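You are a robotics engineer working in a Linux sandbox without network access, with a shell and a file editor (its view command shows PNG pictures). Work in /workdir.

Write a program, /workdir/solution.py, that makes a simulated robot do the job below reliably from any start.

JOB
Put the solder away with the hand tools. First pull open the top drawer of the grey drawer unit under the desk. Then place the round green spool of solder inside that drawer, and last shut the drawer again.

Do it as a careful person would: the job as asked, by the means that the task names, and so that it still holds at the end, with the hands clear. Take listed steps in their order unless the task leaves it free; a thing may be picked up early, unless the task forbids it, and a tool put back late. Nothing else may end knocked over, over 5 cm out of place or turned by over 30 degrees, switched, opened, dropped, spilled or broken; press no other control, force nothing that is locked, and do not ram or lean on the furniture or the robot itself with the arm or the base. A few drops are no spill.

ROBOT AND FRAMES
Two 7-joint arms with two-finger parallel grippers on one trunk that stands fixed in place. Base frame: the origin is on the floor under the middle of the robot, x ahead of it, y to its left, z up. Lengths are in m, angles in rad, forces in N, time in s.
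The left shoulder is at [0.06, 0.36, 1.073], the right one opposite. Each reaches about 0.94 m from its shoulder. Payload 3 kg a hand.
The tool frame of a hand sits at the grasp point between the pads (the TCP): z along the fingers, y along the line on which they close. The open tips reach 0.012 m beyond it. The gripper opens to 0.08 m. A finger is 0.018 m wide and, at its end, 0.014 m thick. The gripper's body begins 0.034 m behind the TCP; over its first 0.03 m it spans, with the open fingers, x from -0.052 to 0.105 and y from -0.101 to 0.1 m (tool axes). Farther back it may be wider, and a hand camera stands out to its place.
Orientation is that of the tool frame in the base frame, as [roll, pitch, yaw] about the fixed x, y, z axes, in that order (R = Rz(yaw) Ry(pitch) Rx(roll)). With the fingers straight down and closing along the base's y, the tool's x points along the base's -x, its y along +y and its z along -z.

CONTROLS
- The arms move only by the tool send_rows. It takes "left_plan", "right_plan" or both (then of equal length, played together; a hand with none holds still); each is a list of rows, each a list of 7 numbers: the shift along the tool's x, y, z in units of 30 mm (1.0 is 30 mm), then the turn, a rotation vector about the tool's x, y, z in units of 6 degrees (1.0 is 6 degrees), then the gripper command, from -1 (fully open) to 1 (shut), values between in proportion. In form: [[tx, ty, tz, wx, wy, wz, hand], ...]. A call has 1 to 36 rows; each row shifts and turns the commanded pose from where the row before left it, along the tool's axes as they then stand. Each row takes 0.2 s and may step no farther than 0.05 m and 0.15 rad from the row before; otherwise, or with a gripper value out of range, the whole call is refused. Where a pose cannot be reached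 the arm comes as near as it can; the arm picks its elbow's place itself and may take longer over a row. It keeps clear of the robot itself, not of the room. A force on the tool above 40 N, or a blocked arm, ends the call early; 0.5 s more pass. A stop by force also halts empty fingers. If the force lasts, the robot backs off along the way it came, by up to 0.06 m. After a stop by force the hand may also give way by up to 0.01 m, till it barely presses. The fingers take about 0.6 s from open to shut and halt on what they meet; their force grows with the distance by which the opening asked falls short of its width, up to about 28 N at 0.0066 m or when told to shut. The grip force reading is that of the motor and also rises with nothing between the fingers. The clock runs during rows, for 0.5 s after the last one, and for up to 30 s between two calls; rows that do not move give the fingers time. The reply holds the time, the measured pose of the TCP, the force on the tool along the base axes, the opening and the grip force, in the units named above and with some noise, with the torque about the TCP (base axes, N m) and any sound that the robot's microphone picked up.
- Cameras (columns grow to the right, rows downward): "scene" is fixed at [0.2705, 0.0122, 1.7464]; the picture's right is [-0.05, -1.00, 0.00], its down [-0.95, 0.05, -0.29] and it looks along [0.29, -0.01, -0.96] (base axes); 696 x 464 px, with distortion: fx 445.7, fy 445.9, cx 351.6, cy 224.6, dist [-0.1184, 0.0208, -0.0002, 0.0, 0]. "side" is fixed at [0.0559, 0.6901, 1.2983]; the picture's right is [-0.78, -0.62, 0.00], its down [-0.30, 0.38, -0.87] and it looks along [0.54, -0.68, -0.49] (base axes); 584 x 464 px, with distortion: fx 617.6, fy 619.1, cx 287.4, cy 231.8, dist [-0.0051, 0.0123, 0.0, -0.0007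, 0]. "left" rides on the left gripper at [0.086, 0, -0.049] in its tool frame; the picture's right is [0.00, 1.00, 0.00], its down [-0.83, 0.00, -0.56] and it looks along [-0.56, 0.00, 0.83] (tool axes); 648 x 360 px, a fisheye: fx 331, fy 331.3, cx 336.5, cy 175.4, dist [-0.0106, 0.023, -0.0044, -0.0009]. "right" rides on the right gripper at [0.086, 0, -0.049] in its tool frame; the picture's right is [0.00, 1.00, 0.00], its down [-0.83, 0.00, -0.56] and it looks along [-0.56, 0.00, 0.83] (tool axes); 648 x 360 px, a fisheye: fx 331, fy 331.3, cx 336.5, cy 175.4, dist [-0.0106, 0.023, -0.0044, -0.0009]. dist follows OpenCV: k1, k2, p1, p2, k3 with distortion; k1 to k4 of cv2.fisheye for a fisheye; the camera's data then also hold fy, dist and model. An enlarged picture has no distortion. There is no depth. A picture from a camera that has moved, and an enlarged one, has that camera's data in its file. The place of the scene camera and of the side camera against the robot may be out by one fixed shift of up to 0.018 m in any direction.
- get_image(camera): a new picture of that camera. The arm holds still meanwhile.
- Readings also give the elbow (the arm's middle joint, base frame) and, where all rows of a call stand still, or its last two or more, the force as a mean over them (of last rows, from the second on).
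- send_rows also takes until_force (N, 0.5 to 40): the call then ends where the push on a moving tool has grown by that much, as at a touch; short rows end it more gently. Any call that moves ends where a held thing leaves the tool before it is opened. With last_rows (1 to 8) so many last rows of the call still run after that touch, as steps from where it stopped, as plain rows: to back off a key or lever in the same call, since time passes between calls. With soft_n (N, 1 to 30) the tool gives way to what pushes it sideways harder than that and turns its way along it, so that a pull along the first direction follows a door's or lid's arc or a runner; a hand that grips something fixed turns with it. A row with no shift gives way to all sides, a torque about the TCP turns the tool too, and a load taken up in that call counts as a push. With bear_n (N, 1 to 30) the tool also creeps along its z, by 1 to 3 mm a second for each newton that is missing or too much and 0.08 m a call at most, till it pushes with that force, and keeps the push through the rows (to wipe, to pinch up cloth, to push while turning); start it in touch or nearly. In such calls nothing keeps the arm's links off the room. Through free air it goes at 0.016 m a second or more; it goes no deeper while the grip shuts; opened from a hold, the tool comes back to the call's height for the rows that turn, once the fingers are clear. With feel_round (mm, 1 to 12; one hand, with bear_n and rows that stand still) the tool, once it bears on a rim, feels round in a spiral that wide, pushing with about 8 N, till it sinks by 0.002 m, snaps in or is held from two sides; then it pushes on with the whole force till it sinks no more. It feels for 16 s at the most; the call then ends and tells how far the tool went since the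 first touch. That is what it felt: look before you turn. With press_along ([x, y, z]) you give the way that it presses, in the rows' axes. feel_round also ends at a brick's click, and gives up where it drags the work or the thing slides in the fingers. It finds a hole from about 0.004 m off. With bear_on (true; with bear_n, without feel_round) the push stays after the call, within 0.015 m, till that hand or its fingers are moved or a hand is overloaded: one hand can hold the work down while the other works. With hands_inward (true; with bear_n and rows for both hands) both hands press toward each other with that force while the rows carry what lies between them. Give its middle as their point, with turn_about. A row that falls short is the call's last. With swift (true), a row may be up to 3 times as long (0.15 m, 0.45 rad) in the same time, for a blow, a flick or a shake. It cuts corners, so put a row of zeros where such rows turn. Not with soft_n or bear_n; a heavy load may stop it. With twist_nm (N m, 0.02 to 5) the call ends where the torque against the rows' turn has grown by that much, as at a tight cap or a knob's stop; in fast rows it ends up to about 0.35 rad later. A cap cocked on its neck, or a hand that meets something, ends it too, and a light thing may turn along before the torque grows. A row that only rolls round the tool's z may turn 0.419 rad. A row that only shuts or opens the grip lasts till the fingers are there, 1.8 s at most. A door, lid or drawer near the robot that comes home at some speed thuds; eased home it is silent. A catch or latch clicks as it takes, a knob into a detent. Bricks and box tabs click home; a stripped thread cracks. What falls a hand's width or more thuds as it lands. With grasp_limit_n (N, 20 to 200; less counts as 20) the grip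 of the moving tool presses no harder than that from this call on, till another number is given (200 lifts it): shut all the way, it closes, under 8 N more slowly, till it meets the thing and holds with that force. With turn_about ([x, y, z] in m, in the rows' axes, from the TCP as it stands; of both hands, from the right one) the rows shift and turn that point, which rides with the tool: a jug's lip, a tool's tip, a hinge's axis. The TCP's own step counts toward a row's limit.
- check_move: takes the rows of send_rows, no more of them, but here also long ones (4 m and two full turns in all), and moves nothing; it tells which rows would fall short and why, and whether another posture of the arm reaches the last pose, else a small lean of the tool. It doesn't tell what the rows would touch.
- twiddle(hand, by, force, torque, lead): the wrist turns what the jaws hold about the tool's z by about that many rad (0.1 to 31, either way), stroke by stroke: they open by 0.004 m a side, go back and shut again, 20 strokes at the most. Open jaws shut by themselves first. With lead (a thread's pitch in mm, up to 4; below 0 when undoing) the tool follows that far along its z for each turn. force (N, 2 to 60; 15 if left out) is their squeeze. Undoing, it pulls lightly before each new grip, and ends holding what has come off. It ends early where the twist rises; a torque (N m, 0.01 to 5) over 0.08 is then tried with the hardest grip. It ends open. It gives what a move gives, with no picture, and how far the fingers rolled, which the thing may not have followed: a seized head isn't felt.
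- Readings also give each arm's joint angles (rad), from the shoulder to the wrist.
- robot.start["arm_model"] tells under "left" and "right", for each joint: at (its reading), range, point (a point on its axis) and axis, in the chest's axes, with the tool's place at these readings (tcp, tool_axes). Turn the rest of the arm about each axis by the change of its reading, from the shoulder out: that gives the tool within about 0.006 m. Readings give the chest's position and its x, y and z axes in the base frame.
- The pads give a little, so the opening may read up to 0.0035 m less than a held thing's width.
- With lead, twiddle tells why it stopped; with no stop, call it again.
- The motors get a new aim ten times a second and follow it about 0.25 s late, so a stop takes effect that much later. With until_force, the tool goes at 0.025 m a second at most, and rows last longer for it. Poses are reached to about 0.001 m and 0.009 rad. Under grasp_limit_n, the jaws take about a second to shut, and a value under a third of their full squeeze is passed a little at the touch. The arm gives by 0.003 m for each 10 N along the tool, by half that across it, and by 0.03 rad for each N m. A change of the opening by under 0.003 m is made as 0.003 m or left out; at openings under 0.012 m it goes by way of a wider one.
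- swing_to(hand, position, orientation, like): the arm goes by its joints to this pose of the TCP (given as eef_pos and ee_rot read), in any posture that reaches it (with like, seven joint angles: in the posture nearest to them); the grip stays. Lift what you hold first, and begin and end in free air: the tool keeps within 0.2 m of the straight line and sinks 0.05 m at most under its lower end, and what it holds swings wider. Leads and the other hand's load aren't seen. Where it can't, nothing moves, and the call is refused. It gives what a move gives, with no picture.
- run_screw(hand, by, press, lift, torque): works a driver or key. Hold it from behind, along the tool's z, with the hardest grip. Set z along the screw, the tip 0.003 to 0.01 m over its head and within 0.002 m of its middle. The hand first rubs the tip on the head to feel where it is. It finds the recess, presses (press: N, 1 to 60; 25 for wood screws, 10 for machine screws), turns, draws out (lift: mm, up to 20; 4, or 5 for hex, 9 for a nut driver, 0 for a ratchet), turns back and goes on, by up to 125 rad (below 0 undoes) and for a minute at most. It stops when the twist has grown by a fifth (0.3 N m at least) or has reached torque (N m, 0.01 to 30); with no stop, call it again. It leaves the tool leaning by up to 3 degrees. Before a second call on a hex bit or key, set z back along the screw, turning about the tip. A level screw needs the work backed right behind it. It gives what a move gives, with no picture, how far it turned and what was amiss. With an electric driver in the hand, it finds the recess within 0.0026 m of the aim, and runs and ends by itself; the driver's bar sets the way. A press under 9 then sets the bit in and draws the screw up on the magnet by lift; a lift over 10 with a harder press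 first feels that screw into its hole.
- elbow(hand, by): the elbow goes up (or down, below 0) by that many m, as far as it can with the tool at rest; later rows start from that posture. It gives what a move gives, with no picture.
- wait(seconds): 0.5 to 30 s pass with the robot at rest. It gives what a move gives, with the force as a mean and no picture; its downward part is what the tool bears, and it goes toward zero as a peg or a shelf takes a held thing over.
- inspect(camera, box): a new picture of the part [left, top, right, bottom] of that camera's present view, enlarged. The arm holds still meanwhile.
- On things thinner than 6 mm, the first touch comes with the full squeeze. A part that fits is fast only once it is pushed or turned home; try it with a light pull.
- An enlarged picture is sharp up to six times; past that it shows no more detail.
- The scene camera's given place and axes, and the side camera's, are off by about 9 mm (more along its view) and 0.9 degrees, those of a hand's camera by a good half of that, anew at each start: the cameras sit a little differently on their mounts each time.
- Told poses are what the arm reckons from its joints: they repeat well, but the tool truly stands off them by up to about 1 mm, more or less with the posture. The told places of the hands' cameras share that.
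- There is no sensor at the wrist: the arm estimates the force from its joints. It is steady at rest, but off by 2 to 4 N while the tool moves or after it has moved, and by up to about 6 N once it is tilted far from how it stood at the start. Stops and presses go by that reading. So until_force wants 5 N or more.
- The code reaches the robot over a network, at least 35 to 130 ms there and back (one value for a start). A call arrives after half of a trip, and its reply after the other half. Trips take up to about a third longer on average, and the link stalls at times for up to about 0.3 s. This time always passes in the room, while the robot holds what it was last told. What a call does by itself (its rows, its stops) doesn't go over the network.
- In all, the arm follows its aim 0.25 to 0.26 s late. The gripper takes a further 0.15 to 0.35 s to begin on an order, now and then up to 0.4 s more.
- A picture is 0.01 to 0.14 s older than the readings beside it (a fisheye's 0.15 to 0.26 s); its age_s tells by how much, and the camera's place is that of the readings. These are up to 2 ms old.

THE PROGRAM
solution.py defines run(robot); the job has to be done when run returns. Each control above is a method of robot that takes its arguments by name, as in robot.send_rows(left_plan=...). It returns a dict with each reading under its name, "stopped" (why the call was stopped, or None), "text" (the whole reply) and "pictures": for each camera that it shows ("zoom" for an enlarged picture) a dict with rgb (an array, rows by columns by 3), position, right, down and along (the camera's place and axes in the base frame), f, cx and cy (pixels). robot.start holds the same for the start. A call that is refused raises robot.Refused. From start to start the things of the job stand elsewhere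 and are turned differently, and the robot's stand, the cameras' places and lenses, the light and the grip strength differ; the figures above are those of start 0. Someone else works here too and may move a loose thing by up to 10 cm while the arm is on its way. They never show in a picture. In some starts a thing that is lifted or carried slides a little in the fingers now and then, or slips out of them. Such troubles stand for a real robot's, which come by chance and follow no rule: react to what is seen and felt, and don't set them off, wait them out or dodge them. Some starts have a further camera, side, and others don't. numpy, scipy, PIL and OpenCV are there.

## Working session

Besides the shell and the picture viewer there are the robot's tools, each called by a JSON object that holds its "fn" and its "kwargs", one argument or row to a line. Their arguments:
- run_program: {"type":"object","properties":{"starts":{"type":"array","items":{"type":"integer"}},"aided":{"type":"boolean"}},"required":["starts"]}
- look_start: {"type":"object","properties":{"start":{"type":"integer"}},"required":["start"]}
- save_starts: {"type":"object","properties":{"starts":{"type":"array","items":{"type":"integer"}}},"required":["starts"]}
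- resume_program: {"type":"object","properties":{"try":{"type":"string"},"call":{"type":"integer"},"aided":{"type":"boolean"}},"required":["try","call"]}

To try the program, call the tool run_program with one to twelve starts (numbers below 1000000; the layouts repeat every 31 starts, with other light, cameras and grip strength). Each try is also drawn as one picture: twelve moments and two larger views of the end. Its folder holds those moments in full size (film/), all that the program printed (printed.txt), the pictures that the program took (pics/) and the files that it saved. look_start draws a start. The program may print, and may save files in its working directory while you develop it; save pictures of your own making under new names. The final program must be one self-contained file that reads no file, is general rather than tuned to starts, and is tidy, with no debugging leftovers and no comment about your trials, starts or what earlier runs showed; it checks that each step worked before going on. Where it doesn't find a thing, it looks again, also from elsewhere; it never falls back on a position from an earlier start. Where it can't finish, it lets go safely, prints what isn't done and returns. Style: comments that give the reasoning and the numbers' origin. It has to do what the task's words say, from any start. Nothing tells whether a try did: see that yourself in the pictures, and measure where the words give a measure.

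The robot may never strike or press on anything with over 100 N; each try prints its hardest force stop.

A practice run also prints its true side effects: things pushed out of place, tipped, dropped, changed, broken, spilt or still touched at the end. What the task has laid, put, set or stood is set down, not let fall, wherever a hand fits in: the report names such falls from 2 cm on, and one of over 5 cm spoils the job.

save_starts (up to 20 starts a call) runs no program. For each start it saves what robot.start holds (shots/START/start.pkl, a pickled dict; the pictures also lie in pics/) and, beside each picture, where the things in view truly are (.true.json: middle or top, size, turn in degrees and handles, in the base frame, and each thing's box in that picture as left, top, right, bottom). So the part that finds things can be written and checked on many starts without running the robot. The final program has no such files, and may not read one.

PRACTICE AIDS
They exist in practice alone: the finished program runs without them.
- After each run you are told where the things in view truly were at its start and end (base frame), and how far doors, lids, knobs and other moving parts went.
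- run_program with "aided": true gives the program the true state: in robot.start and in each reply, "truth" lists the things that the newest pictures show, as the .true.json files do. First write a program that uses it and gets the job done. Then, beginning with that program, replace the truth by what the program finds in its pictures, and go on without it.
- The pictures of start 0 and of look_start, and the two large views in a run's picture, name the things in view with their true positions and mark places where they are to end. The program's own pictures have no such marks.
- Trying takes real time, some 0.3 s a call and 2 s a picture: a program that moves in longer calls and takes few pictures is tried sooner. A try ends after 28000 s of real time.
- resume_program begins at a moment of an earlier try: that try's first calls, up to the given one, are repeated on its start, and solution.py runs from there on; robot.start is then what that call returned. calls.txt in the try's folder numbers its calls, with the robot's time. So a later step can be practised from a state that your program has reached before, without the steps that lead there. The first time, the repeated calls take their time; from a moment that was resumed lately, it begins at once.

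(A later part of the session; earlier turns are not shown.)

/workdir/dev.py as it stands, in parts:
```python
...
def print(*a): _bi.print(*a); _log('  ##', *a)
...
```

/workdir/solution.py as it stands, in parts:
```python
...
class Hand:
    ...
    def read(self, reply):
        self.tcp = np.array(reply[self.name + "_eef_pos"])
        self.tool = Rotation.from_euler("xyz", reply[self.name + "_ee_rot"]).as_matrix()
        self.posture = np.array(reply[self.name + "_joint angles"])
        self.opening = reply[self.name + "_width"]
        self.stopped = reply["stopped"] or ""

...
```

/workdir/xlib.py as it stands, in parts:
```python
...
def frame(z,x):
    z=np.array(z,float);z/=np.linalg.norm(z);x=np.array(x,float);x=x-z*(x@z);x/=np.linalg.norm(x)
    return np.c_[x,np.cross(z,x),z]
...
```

```bash
cd /workdir && sed -n 860,1171p solution.py
```

```text
        def fitness(hand):
            # From 0.2 beyond the robot's middle, an arm may meet the parked one.
            own_side = 0.2 + tcps[:, 1] * np.sign(hand.chain.shoulder[1])
            return min(JOINT_ROOM, hand.chain.ease(tcps, tools).min(), own_side.min())

        return self.use(max(self.hands, key=fitness))

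    def look_from(self, tcp, tool):
        """A picture from a pose, or from as near to it as a hand gets."""
        hand = self.handiest((tcp, tool))
        with suppress(Blocked):
            hand.travel(*hand.drawn_in(tcp, tool))
        hand.set_opening(FULLY_OPEN)
        return hand.look()

    # ---- seeing the drawer

    def locate_unit(self):
        """Guesses from all pictures so far and goes for a close look; if that fails, it glances round first."""
        views, scene = [hand.first_view for hand in self.hands], View(self.robot.start["pictures"]["scene"])
        for glance in (None, -0.7, 0.7, 0.0):
            if glance is not None:
                views.append(self.look_from(0.5 * heading(glance) + UP, upright(glance)))
            guess = guess_unit(views, [scene])
            self.hands.sort(key=lambda hand: np.linalg.norm(hand.chain.shoulder - guess.origin))
            # From 0.27 before the fronts, the camera sees them all past the desk's edge.
            views.append(self.look_from(guess.to_base([-0.27, 0.0, TRAVEL_HEIGHT]), upright(guess.yaw)))
            self.unit = fit_unit(views[-1], guess)
            if self.unit is not None:
                hand = self.hands[0]
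                self.survey = hand, (hand.tcp, hand.tool), views[-1]
                return
        raise Unfinished("the drawer unit was not found")

    def look_at_fronts(self):
        hand, pose, shut_view = self.survey
        self.use(hand).travel(*pose)
        hand.set_opening(FULLY_OPEN)
        return measure_ajar(shut_view, hand.look(), self.unit)

    def look_into_drawer(self, pull):
        """From over the front. The farther out it is, the more steeply the camera looks down on the floor."""
        share = np.interp(pull, [FIRST_PULL, FULL_PULL], [0, 1])
        tcp = self.unit.to_base([0.07 * share - pull, 0.0, TRAVEL_HEIGHT - 0.05 * share])
        self.drawer_view = self.look_from(tcp, upright(self.unit.yaw, -0.2 * share))
        return measure_pull(self.drawer_view, self.unit)

    def see_drawer(self):
        """Measures the pull, looking first where the front should be and then everywhere else."""
        for expected in (self.pull, FIRST_PULL, 0.0, FULL_PULL):
            hidden_by_desk = expected < OVERHANG + INSIDE_FRONT
            pull = self.look_at_fronts() if hidden_by_desk else self.look_into_drawer(expected)
            if pull is not None:
                self.pull = pull
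                return
        raise Unfinished("the pictures don't show how far the drawer is out")

    # ---- moving the drawer

    @contextmanager
    def before_handle(self, opening):
        """Brings a hand down the lane to face the handle, and takes it out the same way whatever happens there."""
        turning, lane = self.unit.to_base([[LANE, 0.0, TURNING_HEIGHT], [LANE, 0.0, BAR_HEIGHT]])
        grips = [self.handle_grip] if self.handle_grip else plan_handle_grips(self.unit, self.hands)[:6]
        for hand, tool, posture in grips:
            self.use(hand).travel(turning, upright(hand.bearing(turning)))
            usual = turning, hand.tool, hand.posture
            hand.set_opening(opening)
            with suppress(self.robot.Refused):
                hand.swing(turning, tool, posture)
                if hand.can_follow((lane, tool), (bar(self.unit, 0.002), tool), (lane, tool), (turning, tool)):
                    break
                hand.swing(*usual)
        else:
            raise Unfinished("no arm reaches the handle")
        self.handle_grip = hand, tool, posture
        hand.glide((lane, tool))
        try:
            with suppress(Blocked, Dropped):    # the look that follows tells what is left to do
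                yield hand, tool
        finally:
            hand.set_opening(opening)
            hand.glide((lane, tool), speed=STEADY)
            hand.glide((turning, tool))
            hand.swing(*usual)

    def pull_handle(self):
        with self.before_handle(HANDLE_OPENING) as (hand, tool):
            hand.glide((bar(self.unit, self.pull + 0.03), tool))
            hand.feel(bar(self.unit, self.pull), BUMP)
            # The lightest squeeze is plenty for the runners, and doesn't wrench a bar that sits off the middle.
            if hand.grip(BAR_THICKNESS - 0.004, BAR_THICKNESS + 0.004, 20):
                # The hand gives way sideways, so it follows the runners even if their way was seen a little wrong.
                hand.follow(hand.path([(bar(self.unit, FIRST_PULL), tool)], SLIDING), soft_n=BUMP)
                self.pull = FIRST_PULL

    def push_handle(self):
        """With shut fingers on the bar, and the last 2 cm by feel, so the drawer is eased home."""
        with self.before_handle(0.0) as (hand, tool):
            def on_bar(pull):
                return bar(self.unit, pull) - tool[:, 2] * (FINGERTIP + BAR_THICKNESS / 2), tool

            hand.glide(on_bar(self.pull + 0.015), speed=STEADY)
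            if self.pull > 0.03:
                hand.glide(on_bar(self.pull - TAKE_UP), speed=GENTLE)
                hand.glide(on_bar(0.02), speed=SLIDING)
            hand.feel(on_bar(-0.008)[0], 2 * TOUCH, CREEP)    # twice a touch overcomes the runners and the catch
            self.pull = 0.0

    def slide_drawer(self, goal):
        """Moves the drawer from above, with shut fingers behind or before the top of its front.

        A hand on the handle would back into the robot's stand before the drawer is open.
        """
        def at_front(pull, height=FRONT_TOP - 0.008):
            # Near the desk the hand leans back, to keep its wrist off the edge.
            lean = np.radians(np.interp(pull, [FIRST_PULL, FULL_PULL], [15, 0]))
            return self.unit.to_base([touching - pull, 0.0, height]), upright(self.unit.yaw, lean)

        way = np.sign(goal - self.pull)
        touching = FRONT_THICKNESS + 0.009 if way > 0 else -FINGERTIP    # a finger is 0.018 wide
        beside = self.pull - way * 0.015
        hand = self.handiest(at_front(beside), at_front(goal))
        hand.set_opening(0.0)
        with suppress(Blocked):    # the look that follows tells what is left to do
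            hand.travel(*at_front(beside, FRONT_TOP + 0.03))
            if not hand.feel(at_front(beside)[0], BUMP):
                # Met at sliding speed, the drawer's mass would give the fingers a blow.
                hand.glide(at_front(self.pull + way * TAKE_UP), speed=GENTLE)
                hand.glide(at_front(goal), speed=SLIDING)
                hand.glide(at_front(goal - way * 0.015))
                self.pull = goal

    def open_drawer(self):
        self.locate_unit()
        for _ in range(6):
            if self.pull < FIRST_PULL - 0.02:    # the fingers don't fit in between the desk and the front yet
                self.pull_handle()
            else:
                self.slide_drawer(FULL_PULL)
            self.see_drawer()
            if self.pull > FULL_PULL - 0.02:
                return
        raise Unfinished("the drawer doesn't come open")

    def shut_drawer(self):
        for _ in range(6):
            if self.pull > FIRST_PULL:
                self.slide_drawer(LAST_PUSH)
            else:
                self.push_handle()
            self.see_drawer()
            if self.pull < SHUT:
                return
        raise Unfinished("the drawer doesn't shut")

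    # ---- seeing the spool

    def spool_on_desk(self, view):
        """Searches as much of the desk as the arms could reach, and more."""
        places = grid(np.arange(-OVERHANG - 0.015, 0.6, 0.004), span(0.8, 0.004), [DESK_TOP + SPOOL_HEIGHT])
        return find_spool(view, self.unit.to_base(places))

    def locate_spool(self):
        """Looks over the desk's edge, first above the unit and then to either side; a look covers some 0.6 m."""
        for along_desk in (-0.05, -0.25, 0.25, 0.55):
            view = self.look_from(self.unit.to_base([-0.04, along_desk, TURNING_HEIGHT]), upright(self.unit.yaw, 0.1))
            top = self.spool_on_desk(view)
            if top is not None:
                return top, view
        raise Unfinished("the spool was not found")

    def green_in_drawer(self):
        """The area that is green within the drawer's walls. It tells of the spool however that lies."""
        view, step = self.drawer_view, 0.002
        places = grid(np.arange(-self.pull, 0.05, step), span(INSIDE_HALF_WIDTH, step), [DRAWER_FLOOR + SPOOL_HEIGHT])
        places = self.unit.to_base(places)
        return (view.sample(greenness(view), places) * view.shows(places)).sum() * step ** 2

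    def find_room(self, top):
        """The hand that is to set the spool down, and its pose. The one nearer the spool is preferred."""
        hands = sorted(self.hands, key=lambda hand: np.linalg.norm(hand.chain.shoulder - top))
        for grain in (3.0, 4.0, 5.5):    # the lining is plain, but a dark picture is grainy
            floor = Surface(self.drawer_view, self.unit, (INSIDE_FRONT - self.pull, -INSIDE_HALF_WIDTH),
                            (-OVERHANG, INSIDE_HALF_WIDTH), DRAWER_FLOOR + 0.004, grain)    # at the tools' mid height
            plan = plan_set_down(self.unit, self.pull, floor, hands)
            if plan is not None:
                return plan
        raise Unfinished("no hand reaches a free patch of the drawer")

    # ---- moving the spool

    def pick(self, hand, top, lean, most_short=CENTRED):
        """Grips the spool across its flanges and lifts it. Tells whether that came about.

        Someone may move the spool meanwhile, so the hand only goes down once a
        picture from right above shows it between the fingers.
        """
        yaw = hand.bearing(top) + (0.0 if lean else self.twist)
        self.use(hand).set_opening(FULLY_OPEN)
        tcp, tool = hand.drawn_in(*grasp_pose(top, yaw, lean))
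        hand.travel(tcp - tool[:, 2] * 0.12, tool)    # a wide view, in case it has been moved
        for _ in range(4):
            top = self.spool_on_desk(hand.look())
            if top is None:
                return False
            tcp, tool = hand.drawn_in(*grasp_pose(top, yaw, lean))
            short = np.linalg.norm((top - tcp)[:2])
            if short > most_short:
                return False
            if hand.is_at(tcp - tool[:, 2] * HOVER, tool):
                break
            hand.glide((tcp - tool[:, 2] * HOVER, tool), speed=STEADY)
        else:
            return False
        if hand.feel(tcp, BUMP):
            self.twist = next(self.twists)    # a finger came down on something; next time they go elsewhere
        elif hand.grip(1.5 * SPOOL_RADIUS, 2 * SPOOL_RADIUS + 0.004, 200):
            self.taken_from = hand.tcp, tool
            # Held off its middle, the spool would swing down if it were lifted, so then it only skims the desk.
            hand.shift(UP * (CARRY_LIFT if short < CENTRED else 0.002))
            return True
        hand.set_opening(FULLY_OPEN)
        hand.shift(-tool[:, 2] * HOVER)
        return False

    def set_down(self, hand, tcp):
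        """Opens the fingers only once the spool stands, which may be early or late if it has slid in them."""
        # A touch that comes early may be only the reading's wander, so it is tried again more firmly. The
        # spool can't have slid by more than its own height; a touch above that is the hand's.
        for force, early in ((TOUCH, 0.005), (BUMP, SPOOL_HEIGHT)):
            # The aim is deep enough for the fingertips themselves to touch.
            if hand.feel(tcp - UP * 0.015, force) and hand.tcp[2] < tcp[2] + early:
                break
        else:
            raise Blocked("the spool didn't come to stand")
        hand.set_opening(RELEASE_OPENING)
        hand.shift(-hand.tool[:, 2] * HOVER)

    def put_back(self):
        """If a move has failed with the spool in hand, it goes back to where it stood."""
        hand = self.hands[0]
        if hand.held:
            tcp, tool = self.taken_from
            with suppress(Dropped):
                hand.travel(tcp + UP * CARRY_LIFT, tool)
                self.set_down(hand, tcp)

    def fetch(self, top, view, placer):
        """Brings the spool nearer. A leaning hand reaches up to 0.09 farther, but doesn't fit into the drawer."""
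        options = [(max(grasp_shortfall(hand, top, lean), 0.0), lean, hand is not placer, hand)
                   for hand in self.hands for lean in np.radians([15, 25, 35, 45])]
        short, lean, _, hand = min(options, key=lambda option: option[:3])
        if short > MOST_SHORT + 0.02:    # a centimetre was to spare, and a look from afar may be out by another
            raise Unfinished("the spool is out of reach")
        # The desk's wood grain is about twice as strong as what the drawer's lining shows.
        desk = Surface(view, self.unit, (-OVERHANG, -0.28), (0.2, 0.28), DESK_TOP, 6.5)
        stopover = plan_stopover(self.unit, desk, top, hand, lean, placer)
        # A grip off the middle is the last resort, for a spool that no lean quite reaches.
        if self.pick(hand, top, lean, MOST_SHORT if short else CENTRED):
            tcp, tool = grasp_pose(stopover, hand.bearing(stopover), lean)
            hand.glide((np.append(tcp[:2], hand.tcp[2]), tool), speed=STEADY)
            self.set_down(hand, tcp)

    def carry_spool(self):
        """One leg of the spool's way: into the drawer if an upright hand reaches it, or else nearer."""
        top, view = self.locate_spool()
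        hand, spot, tool = self.find_room(top)
        if grasp_shortfall(hand, top, 0.0) > 0:
            self.fetch(top, view, hand)
        elif self.pick(hand, top, 0.0):
            # It leaves the desk in line with its place, so it is never over the floor.
            edge = self.unit.to_base([-OVERHANG + 0.03, self.unit.from_base(spot)[1], hand.tcp[2]])
            # The gripper's body is still above the walls at 0.10; from there on it goes by feel.
            hand.glide(hand.drawn_in(edge, tool), (np.append(spot[:2], edge[2]), tool), (spot + UP * 0.10, tool),
                       speed=STEADY)
            self.set_down(hand, spot)
            self.spool_placed = True

    def stow_spool(self):
        green_before = self.green_in_drawer()
        for _ in range(10):
            with suppress(Blocked, Dropped):    # the next round finds the spool anew, wherever it has come to lie
                self.carry_spool()
            self.put_back()
            self.see_drawer()
            if self.green_in_drawer() > green_before + 0.0003:    # what the two rims show, edge on
                return
        raise Unfinished("the spool didn't get into the drawer")

    def clear_hands(self):
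        for hand in self.hands:
            self.park(hand)


def run(robot):
    job = Job(robot)
    steps = [("open the top drawer", job.open_drawer), ("put the spool in it", job.stow_spool),
             ("shut the drawer", job.shut_drawer), ("take the hands away", job.clear_hands)]
    for number, (_, step) in enumerate(steps):
        try:
            step()
        except (Unfinished, robot.Refused) as reason:
            with suppress(Unfinished, robot.Refused):
                job.put_back()
            print(f"Not done: {'; '.join(name for name, _ in steps[number:])}. Reason: {reason}.")
            return
    if job.spool_placed:
        print("Done: the spool is in the top drawer, and the drawer is shut.")
    else:
        print("Not done: set the spool down. It slipped and fell into the top drawer, which is now shut.")
```

```bash
cd /workdir && for f in $(grep -l ' wait' runs/05[345]_*/calls.txt); do echo "$f: $(awk '{printf "%s", ($4=="wait"?"W":($4=="get_image"?"i":($4=="send_rows"?".":($4=="swing_to"?"S":"c"))))}' $f)"; done
cp final_v4.py solution.py
cat >> solution.py <<'EOF'


import traceback
_plain_run = run


class _Logged:
    def __init__(self, robot):
        self._robot, self._count = robot, 0

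    def __getattr__(self, name):
        thing = getattr(self._robot, name)
        if name not in ("send_rows", "swing_to", "wait", "get_image", "check_move"):
            return thing

        def call(**arguments):
            reply = thing(**arguments)
            self._count += 1
            if reply.get("stopped") or name == "wait":
                where = ">".join(frame.name for frame in traceback.extract_stack()[-8:-1])
                print(self._count, name, "|", reply.get("stopped"), "|", where, "|",
                      {k: np.round(reply[k], 3).tolist() for k in reply
                       if k.endswith(("eef_pos", "_force", "_width")) and "finger" not in k},
                      "|", [line for line in reply["text"].splitlines() if "sound" in line.lower() or "heard" in line.lower()])
            return reply
        return call


def run(robot):
    _plain_run(_Logged(robot))
EOF
python3 -c "import ast;ast.parse(open('/workdir/solution.py').read())" && echo ok
```

```text
runs/054_start8010/calls.txt: ..i..Sc........S..i........i.i.i.i....W..i.i.i.i...W..i.i.i.i.........i.......S..i..Sc.......S..i.
runs/054_start8011/calls.txt: ..i..Sc........S..i........i.i.i.i....W..i.i.i.i.........i........i..Sc.......S..i.
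runs/054_start8013/calls.txt: ..i..Sc........S..i........i.i.i.i....W..i.i.i.i.........i........i..Sc.......S..i.
runs/054_start8014/calls.txt: ..i..Sc........S..i........i.i.i.i....W..i.i.i.i.........i........i..Sc.......S..i.
runs/054_start8015/calls.txt: ..i..Sc........S..i........i.i..i.i...W..i.i.i.i....W..i.i.i.i....W..i.i.i.i.........i........i...Sc.......S..i.
runs/055_start8022/calls.txt: ..i..Sc........S..i........i.i.i.i.i.........i.i.i.i....W..i.i.i.i...W..i.i.i.i.........i........i..Sc.......S..i.
runs/055_start8025/calls.txt: ..i..Sc........S..i........i.i.i.i.i....W..i.i.i.i.........i........i..Sc.......S..i.
runs/055_start8027/calls.txt: ..i..Sc........S..i........i.i.i.i....W..i.i.i.i.........i........i..Sc.......S..i.
runs/055_start8029/calls.txt: ..i..Sc........S..i........i.i..i.i...W..i.i.i.i.........i.i.i.i...W..i.i.i.i.........i........i...Sc.......S..i.
runs/055_start8030/calls.txt: ..i..Sc........S..i........i.i.i.i...W..i.i.i.i.........i........i..Sc.......S..i.
ok
```

{"fn": "run_program", "kwargs": {
  "starts": [8019,8021,8015]
}}

```text
start 8019: the program ran to its end; ended at 214 s after 89 calls; force stops 0; side effects: none; picture: runs/056_start8019/film.png
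truly, at the start (base frame, m): top drawer unit drawer middle [0.905, 0.02, 0.523], slid to 0.0 (shut 0.0, open 0.415); solder spool middle [0.85, -0.265, 0.763], turned 14.0 degrees
truly, at the end (base frame, m): top drawer unit drawer middle [0.905, 0.02, 0.523], slid to -0.0 (shut 0.0, open 0.415); solder spool middle [0.919, -0.027, 0.495], turned -3.0 degrees
truly, parts that move: top drawer unit drawer slides from 0 (shut) to 415 (open) mm: 0 at the start, 0 to 371.5 on the way, -0 at the end; second drawer unit drawer slides from 0 (shut) to 415 (open) mm: 0 at the start, 0 to 0 on the way, 0 at the end; third drawer unit drawer slides from 0 (shut) to 415 (open) mm: 0 at the start, 0 to 0 on the way, 0 at the end; thrust stand throttle turns from 0 (shut) to 180 (open) degrees: 0 at the start, 0 to 0 on the way, 0 at the end
42 send_rows | stopped in row 10 (right hand): the force on the tool changed by as much as was asked; the commanded pose now lies on the row's line, as far along as the tool got | run>stow_spool>carry_spool>fetch>set_down>feel>follow | {'left_eef_pos': [0.398, 0.43, 1.02], 'left_force': [-1.2, 0.2, 2.1], 'left_width': 0.08, 'right_eef_pos': [0.811, -0.197, 0.771], 'right_force': [-1.0, 1.7, 0.4], 'right_width': 0.05} | []
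58 send_rows | stopped in row 28 (right hand): the force on the tool changed by as much as was asked; the commanded pose now lies on the row's line, as far along as the tool got | run>run>stow_spool>carry_spool>set_down>feel>follow | {'left_eef_pos': [0.398, 0.43, 1.02], 'left_force': [-2.0, 0.0, 0.9], 'left_width': 0.08, 'right_eef_pos': [0.546, -0.026, 0.504], 'right_force': [-0.8, 0.3, -1.4], 'right_width': 0.05} | []
82 send_rows | stopped in row 13 (left hand): the force on the tool changed by as much as was asked; the commanded pose now lies on the row's line, as far along as the tool got | <module>>run>run>shut_drawer>push_handle>feel>follow | {'left_eef_pos': [0.704, 0.022, 0.555], 'left_force': [-3.3, 1.2, 2.8], 'left_width': 0.0, 'right_eef_pos': [0.399, -0.431, 1.021], 'right_force': [0.4, 1.9, -0.7], 'right_width': 0.08} | ['heard: click']
Done: the spool is in the top drawer, and the drawer is shut.

start 8021: the program ran to its end; ended at 157 s after 69 calls; force stops 0; side effects: none; picture: runs/056_start8021/film.png
truly, at the start (base frame, m): top drawer unit drawer middle [0.905, -0.08, 0.523], slid to 0.0 (shut 0.0, open 0.415); solder spool middle [0.796, -0.247, 0.763], turned 57.0 degrees
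truly, at the end (base frame, m): top drawer unit drawer middle [0.905, -0.08, 0.523], slid to -0.0 (shut 0.0, open 0.415); solder spool middle [0.917, -0.133, 0.495], turned 37.0 degrees
truly, parts that move: top drawer unit drawer slides from 0 (shut) to 415 (open) mm: 0 at the start, 0 to 372.7 on the way, -0 at the end; second drawer unit drawer slides from 0 (shut) to 415 (open) mm: 0 at the start, 0 to 0 on the way, 0 at the end; third drawer unit drawer slides from 0 (shut) to 415 (open) mm: 0 at the start, 0 to 0 on the way, 0 at the end
39 send_rows | stopped in row 28 (right hand): the force on the tool changed by as much as was asked; the commanded pose now lies on the row's line, as far along as the tool got | run>run>stow_spool>carry_spool>set_down>feel>follow | {'left_eef_pos': [0.401, 0.432, 1.02], 'left_force': [-0.5, -4.2, 0.1], 'left_width': 0.08, 'right_eef_pos': [0.543, -0.133, 0.502], 'right_force': [-1.2, 0.0, -0.9], 'right_width': 0.051} | []
62 send_rows | stopped in row 12 (right hand): the force on the tool changed by as much as was asked; the commanded pose now lies on the row's line, as far along as the tool got | <module>>run>run>shut_drawer>push_handle>feel>follow | {'left_eef_pos': [0.401, 0.432, 1.02], 'left_force': [0.4, -3.2, 1.6], 'left_width': 0.08, 'right_eef_pos': [0.703, -0.081, 0.555], 'right_force': [-2.3, -1.6, 0.5], 'right_width': 0.0} | ['heard: click']
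Done: the spool is in the top drawer, and the drawer is shut.

start 8015: the program ran to its end; ended at 214 s after 87 calls; force stops 0; side effects: none; picture: runs/056_start8015/film.png
truly, at the start (base frame, m): top drawer unit drawer middle [0.855, 0.02, 0.523], slid to 0.0 (shut 0.0, open 0.415); solder spool middle [0.852, -0.052, 0.763], turned 44.0 degrees; blue pack plug middle [0.955, 0.332, 0.754], turned 24.0 degrees; blue pack minus lead middle [0.971, 0.274, 0.761]; blue pack plus lead middle [0.978, 0.275, 0.761]; flight pack middle [0.986, 0.185, 0.768], turned 94.0 degrees; orange pack plus lead middle [0.958, 0.434, 0.761]
truly, at the end (base frame, m): top drawer unit drawer middle [0.855, 0.02, 0.523], slid to -0.0 (shut 0.0, open 0.415); solder spool middle [0.866, -0.034, 0.495], turned 12.0 degrees
truly, parts that move: top drawer unit drawer slides from 0 (shut) to 415 (open) mm: 0 at the start, 0 to 372.3 on the way, -0 at the end; second drawer unit drawer slides from 0 (shut) to 415 (open) mm: 0 at the start, 0 to 0 on the way, 0 at the end; third drawer unit drawer slides from 0 (shut) to 415 (open) mm: 0 at the start, 0 to 0 on the way, 0 at the end
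40 send_rows | stopped in row 9 (right hand): the force on the tool changed by as much as was asked; the commanded pose now lies on the row's line, as far along as the tool got | run>stow_spool>carry_spool>fetch>set_down>feel>follow | {'left_eef_pos': [0.398, 0.432, 1.019], 'left_force': [0.8, -0.2, 0.5], 'left_width': 0.08, 'right_eef_pos': [0.788, -0.106, 0.77], 'right_force': [-1.6, -0.3, -0.6], 'right_width': 0.051} | []
56 send_rows | stopped in row 27 (right hand): the force on the tool changed by as much as was asked; the commanded pose now lies on the row's line, as far along as the tool got | run>run>stow_spool>carry_spool>set_down>feel>follow | {'left_eef_pos': [0.398, 0.432, 1.019], 'left_force': [0.1, -0.6, -1.3], 'left_width': 0.08, 'right_eef_pos': [0.495, -0.034, 0.504], 'right_force': [-0.7, 0.4, 0.7], 'right_width': 0.051} | []
80 send_rows | stopped in row 14 (left hand): the force on the tool changed by as much as was asked; the commanded pose now lies on the row's line, as far along as the tool got | <module>>run>run>shut_drawer>push_handle>feel>follow | {'left_eef_pos': [0.655, 0.021, 0.557], 'left_force': [-1.4, -0.3, -3.0], 'left_width': 0.0, 'right_eef_pos': [0.399, -0.432, 1.02], 'right_force': [0.3, -1.5, -1.1], 'right_width': 0.08} | ['heard: click']
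Done: the spool is in the top drawer, and the drawer is shut.
```

```bash
cd /workdir && cp final_v4.py solution.py && cmp solution.py final_v4.py && ! grep -n 'traceback\|_Logged\|open(' solution.py && echo clean; ls -d runs/*start90[0-9][0-9] 2>/dev/null
```

```text
clean
```

{"fn": "run_program", "kwargs": {
  "starts": [9000,9001,9002,9003,9004,9005,9006,9007,9008,9009,9010,9011]
}}

```text
start 9000: the program ran to its end; ended at 174 s after 73 calls; force stops 0; side effects: none; picture: runs/057_start9000/film.png
truly, at the start (base frame, m): top drawer unit drawer middle [0.69, -0.661, 0.523], slid to 0.0 (shut 0.0, open 0.415); solder spool middle [0.448, -0.708, 0.763], turned 123.0 degrees
truly, at the end (base frame, m): top drawer unit drawer middle [0.69, -0.661, 0.523], slid to -0.0 (shut 0.0, open 0.415); solder spool middle [0.659, -0.705, 0.495], turned 110.0 degrees
truly, parts that move: top drawer unit drawer slides from 0 (shut) to 415 (open) mm: 0 at the start, 0 to 368.9 on the way, -0 at the end; second drawer unit drawer slides from 0 (shut) to 415 (open) mm: 0 at the start, 0 to 0 on the way, 0 at the end; third drawer unit drawer slides from 0 (shut) to 415 (open) mm: 0 at the start, 0 to 0 on the way, 0 at the end
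Done: the spool is in the top drawer, and the drawer is shut.

start 9001: the program ran to its end; ended at 163 s after 69 calls; force stops 0; side effects: none; picture: runs/057_start9001/film.png
truly, at the start (base frame, m): top drawer unit drawer middle [0.905, -0.03, 0.523], slid to 0.0 (shut 0.0, open 0.415); solder spool middle [0.733, -0.291, 0.763], turned 4.0 degrees
truly, at the end (base frame, m): top drawer unit drawer middle [0.905, -0.03, 0.523], slid to -0.0 (shut 0.0, open 0.415); solder spool middle [0.916, -0.078, 0.495], turned -13.0 degrees
truly, parts that move: top drawer unit drawer slides from 0 (shut) to 415 (open) mm: 0 at the start, 0 to 370.5 on the way, -0 at the end; second drawer unit drawer slides from 0 (shut) to 415 (open) mm: 0 at the start, 0 to 0 on the way, 0 at the end; third drawer unit drawer slides from 0 (shut) to 415 (open) mm: 0 at the start, 0 to 0 on the way, 0 at the end
Done: the spool is in the top drawer, and the drawer is shut.

start 9002: the program ran to its end; ended at 172 s after 71 calls; force stops 0; side effects: none; picture: runs/057_start9002/film.png
truly, at the start (base frame, m): top drawer unit drawer middle [0.661, 0.548, 0.523], slid to 0.0 (shut 0.0, open 0.415); solder spool middle [0.807, 0.334, 0.763], turned -22.0 degrees; blue pack minus lead middle [0.564, 0.809, 0.761]; blue pack plug middle [0.511, 0.839, 0.754], turned 69.0 degrees; blue pack plus lead middle [0.568, 0.816, 0.761]; flight pack middle [0.637, 0.757, 0.768], turned 139.0 degrees
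truly, at the end (base frame, m): top drawer unit drawer middle [0.661, 0.548, 0.523], slid to -0.0 (shut 0.0, open 0.415); solder spool middle [0.708, 0.521, 0.495], turned 14.0 degrees
truly, parts that move: top drawer unit drawer slides from 0 (shut) to 415 (open) mm: 0 at the start, 0 to 372.2 on the way, -0 at the end; second drawer unit drawer slides from 0 (shut) to 415 (open) mm: 0 at the start, 0 to 0 on the way, 0 at the end; third drawer unit drawer slides from 0 (shut) to 415 (open) mm: 0 at the start, 0 to 0 on the way, 0 at the end; thrust stand throttle turns from 0 (shut) to 180 (open) degrees: 0 at the start, 0 to 0 on the way, 0 at the end
Done: the spool is in the top drawer, and the drawer is shut.

start 9003: the program ran to its end; ended at 155 s after 69 calls; force stops 0; side effects: none; picture: runs/057_start9003/film.png
truly, at the start (base frame, m): top drawer unit drawer middle [0.855, -0.08, 0.523], slid to 0.0 (shut 0.0, open 0.415); solder spool middle [0.743, -0.128, 0.763], turned -62.0 degrees; blue pack plug middle [0.955, 0.232, 0.754], turned 24.0 degrees; blue pack minus lead middle [0.971, 0.174, 0.761]
truly, at the end (base frame, m): top drawer unit drawer middle [0.855, -0.08, 0.523], slid to -0.0 (shut 0.0, open 0.415); solder spool middle [0.865, -0.135, 0.495], turned -91.0 degrees
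truly, parts that move: top drawer unit drawer slides from 0 (shut) to 415 (open) mm: 0 at the start, 0 to 372.3 on the way, -0 at the end; second drawer unit drawer slides from 0 (shut) to 415 (open) mm: 0 at the start, 0 to 0 on the way, 0 at the end; third drawer unit drawer slides from 0 (shut) to 415 (open) mm: 0 at the start, 0 to 0 on the way, 0 at the end
Done: the spool is in the top drawer, and the drawer is shut.

start 9004: the program ran to its end; ended at 193 s after 86 calls; force stops 0; side effects: none; picture: runs/057_start9004/film.png
truly, at the start (base frame, m): top drawer unit drawer middle [0.905, -0.03, 0.523], slid to 0.0 (shut 0.0, open 0.415); solder spool middle [0.841, -0.22, 0.763], turned -78.0 degrees
truly, at the end (base frame, m): top drawer unit drawer middle [0.905, -0.03, 0.523], slid to -0.0 (shut 0.0, open 0.415); solder spool middle [0.918, -0.08, 0.495], turned -98.0 degrees
truly, parts that move: top drawer unit drawer slides from 0 (shut) to 415 (open) mm: 0 at the start, 0 to 370 on the way, -0 at the end; second drawer unit drawer slides from 0 (shut) to 415 (open) mm: 0 at the start, 0 to 0 on the way, 0 at the end; third drawer unit drawer slides from 0 (shut) to 415 (open) mm: 0 at the start, 0 to 0 on the way, 0 at the end; thrust stand throttle turns from 0 (shut) to 180 (open) degrees: 0 at the start, 0 to 0 on the way, 0 at the end
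Done: the spool is in the top drawer, and the drawer is shut.

start 9005: the program ran to its end; ended at 160 s after 70 calls; force stops 0; side effects: none; picture: runs/057_start9005/film.png
truly, at the start (base frame, m): top drawer unit drawer middle [0.855, -0.03, 0.523], slid to 0.0 (shut 0.0, open 0.415); solder spool middle [0.842, -0.319, 0.763], turned 18.0 degrees
truly, at the end (base frame, m): top drawer unit drawer middle [0.855, -0.03, 0.523], slid to -0.0 (shut 0.0, open 0.415); solder spool middle [0.866, -0.087, 0.495], turned 6.0 degrees
truly, parts that move: top drawer unit drawer slides from 0 (shut) to 415 (open) mm: 0 at the start, 0 to 372.5 on the way, -0 at the end; second drawer unit drawer slides from 0 (shut) to 415 (open) mm: 0 at the start, 0 to 0 on the way, 0 at the end; third drawer unit drawer slides from 0 (shut) to 415 (open) mm: 0 at the start, 0 to 0 on the way, 0 at the end; thrust stand throttle turns from 0 (shut) to 180 (open) degrees: 0 at the start, 0 to 0 on the way, 0 at the end
Done: the spool is in the top drawer, and the drawer is shut.

start 9006: the program ran to its end; ended at 156 s after 69 calls; force stops 0; side effects: none; picture: runs/057_start9006/film.png
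truly, at the start (base frame, m): top drawer unit drawer middle [0.855, -0.08, 0.523], slid to 0.0 (shut 0.0, open 0.415); solder spool middle [0.718, -0.107, 0.763], turned -168.0 degrees
truly, at the end (base frame, m): top drawer unit drawer middle [0.855, -0.08, 0.523], slid to -0.0 (shut 0.0, open 0.415); solder spool middle [0.872, -0.135, 0.495], turned 161.0 degrees
truly, parts that move: top drawer unit drawer slides from 0 (shut) to 415 (open) mm: 0 at the start, 0 to 371.2 on the way, -0 at the end; second drawer unit drawer slides from 0 (shut) to 415 (open) mm: 0 at the start, 0 to 0 on the way, 0 at the end; third drawer unit drawer slides from 0 (shut) to 415 (open) mm: 0 at the start, 0 to 0 on the way, 0 at the end
Done: the spool is in the top drawer, and the drawer is shut.

start 9007: the program ran to its end; ended at 206 s after 87 calls; force stops 0; side effects: none; picture: runs/057_start9007/film.png
truly, at the start (base frame, m): top drawer unit drawer middle [0.855, 0.02, 0.523], slid to 0.0 (shut 0.0, open 0.415); solder spool middle [0.852, -0.052, 0.763], turned 44.0 degrees
truly, at the end (base frame, m): top drawer unit drawer middle [0.855, 0.02, 0.523], slid to -0.0 (shut 0.0, open 0.415); solder spool middle [0.864, -0.034, 0.495], turned 12.0 degrees
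truly, parts that move: top drawer unit drawer slides from 0 (shut) to 415 (open) mm: 0 at the start, 0 to 370.3 on the way, -0 at the end; second drawer unit drawer slides from 0 (shut) to 415 (open) mm: 0 at the start, 0 to 0 on the way, 0 at the end; third drawer unit drawer slides from 0 (shut) to 415 (open) mm: 0 at the start, 0 to 0 on the way, 0 at the end
Done: the spool is in the top drawer, and the drawer is shut.

start 9008: the program ran to its end; ended at 155 s after 69 calls; force stops 0; side effects: none; picture: runs/057_start9008/film.png
truly, at the start (base frame, m): top drawer unit drawer middle [0.855, -0.03, 0.523], slid to 0.0 (shut 0.0, open 0.415); solder spool middle [0.702, -0.179, 0.763], turned 97.0 degrees
truly, at the end (base frame, m): top drawer unit drawer middle [0.855, -0.03, 0.523], slid to -0.0 (shut 0.0, open 0.415); solder spool middle [0.87, -0.083, 0.495], turned 71.0 degrees
truly, parts that move: top drawer unit drawer slides from 0 (shut) to 415 (open) mm: 0 at the start, 0 to 373.3 on the way, -0 at the end; second drawer unit drawer slides from 0 (shut) to 415 (open) mm: 0 at the start, 0 to 0 on the way, 0 at the end; third drawer unit drawer slides from 0 (shut) to 415 (open) mm: 0 at the start, 0 to 0 on the way, 0 at the end
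Done: the spool is in the top drawer, and the drawer is shut.

start 9009: the program ran to its end; ended at 194 s after 86 calls; force stops 0; side effects: none; picture: runs/057_start9009/film.png
truly, at the start (base frame, m): top drawer unit drawer middle [0.905, -0.03, 0.523], slid to 0.0 (shut 0.0, open 0.415); solder spool middle [0.842, -0.013, 0.763], turned -166.0 degrees
truly, at the end (base frame, m): top drawer unit drawer middle [0.905, -0.03, 0.523], slid to -0.0 (shut 0.0, open 0.415); solder spool middle [0.914, -0.098, 0.495], turned 100.0 degrees
truly, parts that move: top drawer unit drawer slides from 0 (shut) to 415 (open) mm: 0 at the start, 0 to 372.5 on the way, -0 at the end; second drawer unit drawer slides from 0 (shut) to 415 (open) mm: 0 at the start, 0 to 0 on the way, 0 at the end; third drawer unit drawer slides from 0 (shut) to 415 (open) mm: 0 at the start, 0 to 0 on the way, 0 at the end
Done: the spool is in the top drawer, and the drawer is shut.

start 9010: the program ran to its end; ended at 184 s after 87 calls; force stops 0; side effects: none; picture: runs/057_start9010/film.png
truly, at the start (base frame, m): top drawer unit drawer middle [0.905, -0.03, 0.523], slid to 0.0 (shut 0.0, open 0.415); solder spool middle [0.786, -0.164, 0.763], turned 96.0 degrees
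truly, at the end (base frame, m): top drawer unit drawer middle [0.905, -0.03, 0.523], slid to -0.0 (shut 0.0, open 0.415); solder spool middle [0.919, -0.081, 0.495], turned 39.0 degrees
truly, parts that move: top drawer unit drawer slides from 0 (shut) to 415 (open) mm: 0 at the start, 0 to 373.1 on the way, -0 at the end; second drawer unit drawer slides from 0 (shut) to 415 (open) mm: 0 at the start, 0 to 0 on the way, 0 at the end; third drawer unit drawer slides from 0 (shut) to 415 (open) mm: 0 at the start, 0 to 0 on the way, 0 at the end
Done: the spool is in the top drawer, and the drawer is shut.

start 9011: the program ran to its end; ended at 254 s after 113 calls; force stops 0; side effects: none; picture: runs/057_start9011/film.png
truly, at the start (base frame, m): top drawer unit drawer middle [0.905, 0.02, 0.523], slid to 0.0 (shut 0.0, open 0.415); solder spool middle [0.85, -0.265, 0.763], turned 14.0 degrees
truly, at the end (base frame, m): top drawer unit drawer middle [0.905, 0.02, 0.523], slid to -0.0 (shut 0.0, open 0.415); solder spool middle [0.919, -0.036, 0.495], turned -6.0 degrees
truly, parts that move: top drawer unit drawer slides from 0 (shut) to 415 (open) mm: 0 at the start, 0 to 372.2 on the way, -0 at the end; second drawer unit drawer slides from 0 (shut) to 415 (open) mm: 0 at the start, 0 to 0 on the way, 0 at the end; third drawer unit drawer slides from 0 (shut) to 415 (open) mm: 0 at the start, 0 to 0 on the way, 0 at the end; thrust stand throttle turns from 0 (shut) to 180 (open) degrees: 0 at the start, 0 to 0 on the way, 0 at the end
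Done: the spool is in the top drawer, and the drawer is shut.
```

```bash
cd /workdir && cmp solution.py final_v4.py && echo same; grep -c ' wait' runs/057_*/calls.txt; for f in $(grep -l ' wait' runs/057_*/calls.txt); do echo "$f: $(awk '{printf "%s", ($4=="wait"?"W":($4=="get_image"?"i":($4=="send_rows"?".":($4=="swing_to"?"S":"c"))))}' $f)"; done; echo tries with slips: $(grep -l ' wait' runs/05[3457]_*/calls.txt | wc -l), events: $(cat runs/05[3457]_*/calls.txt | grep -c ' wait')
```

```text
same
runs/057_start9000/calls.txt:0
runs/057_start9001/calls.txt:0
runs/057_start9002/calls.txt:0
runs/057_start9003/calls.txt:0
runs/057_start9004/calls.txt:0
runs/057_start9005/calls.txt:0
runs/057_start9006/calls.txt:0
runs/057_start9007/calls.txt:0
runs/057_start9008/calls.txt:0
runs/057_start9009/calls.txt:0
runs/057_start9010/calls.txt:1
runs/057_start9011/calls.txt:0
runs/057_start9010/calls.txt: ..i..Sc........S..i........i.i.i.i....W..i.i.i.i.i.i.........i........i..Sc.......S..i.
tries with slips: 11, events: 16
```

View /workdir/runs/057_start9011/film.png

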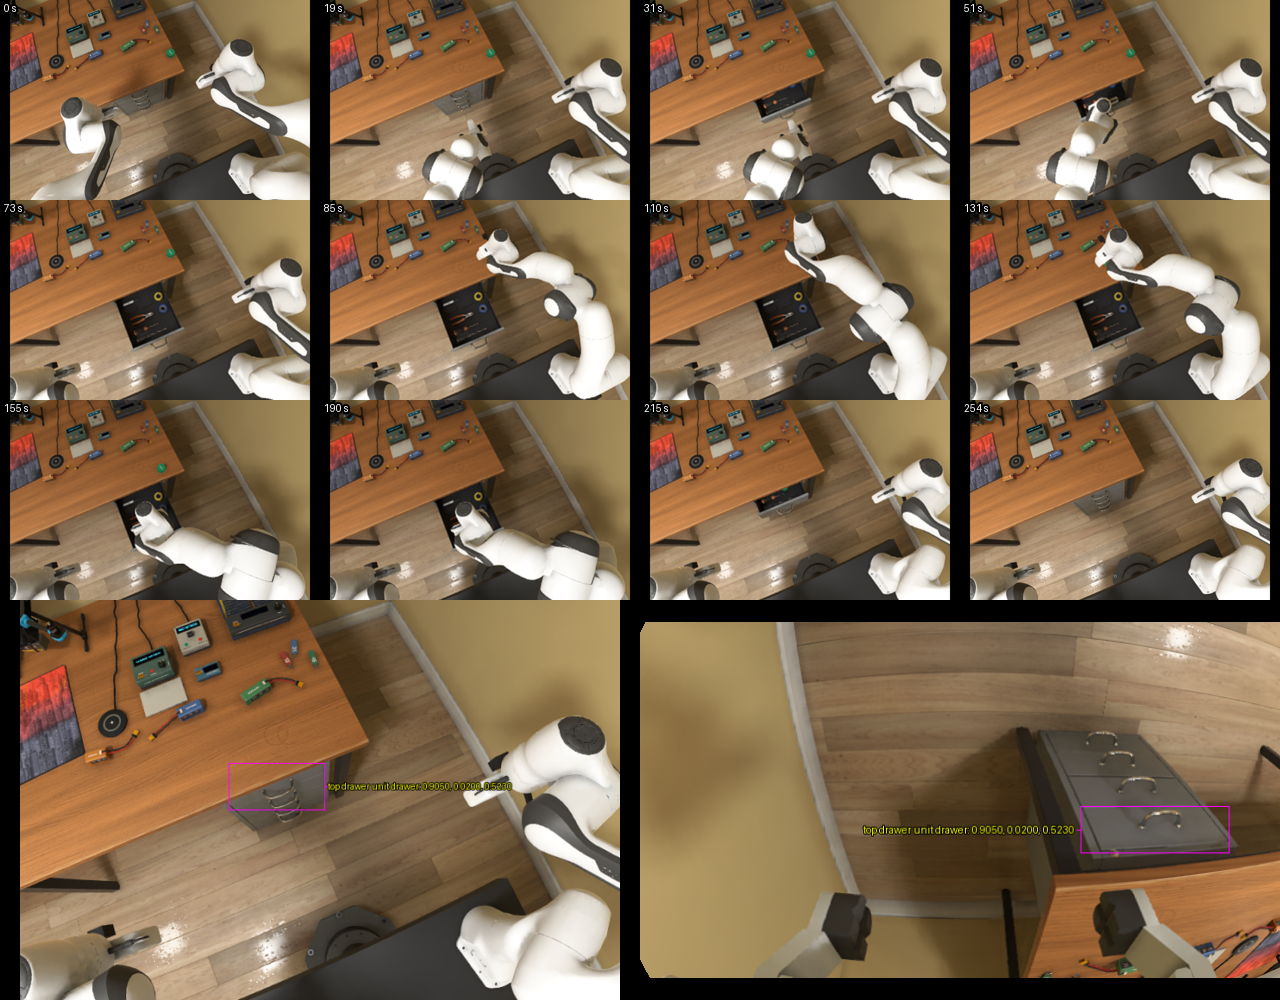

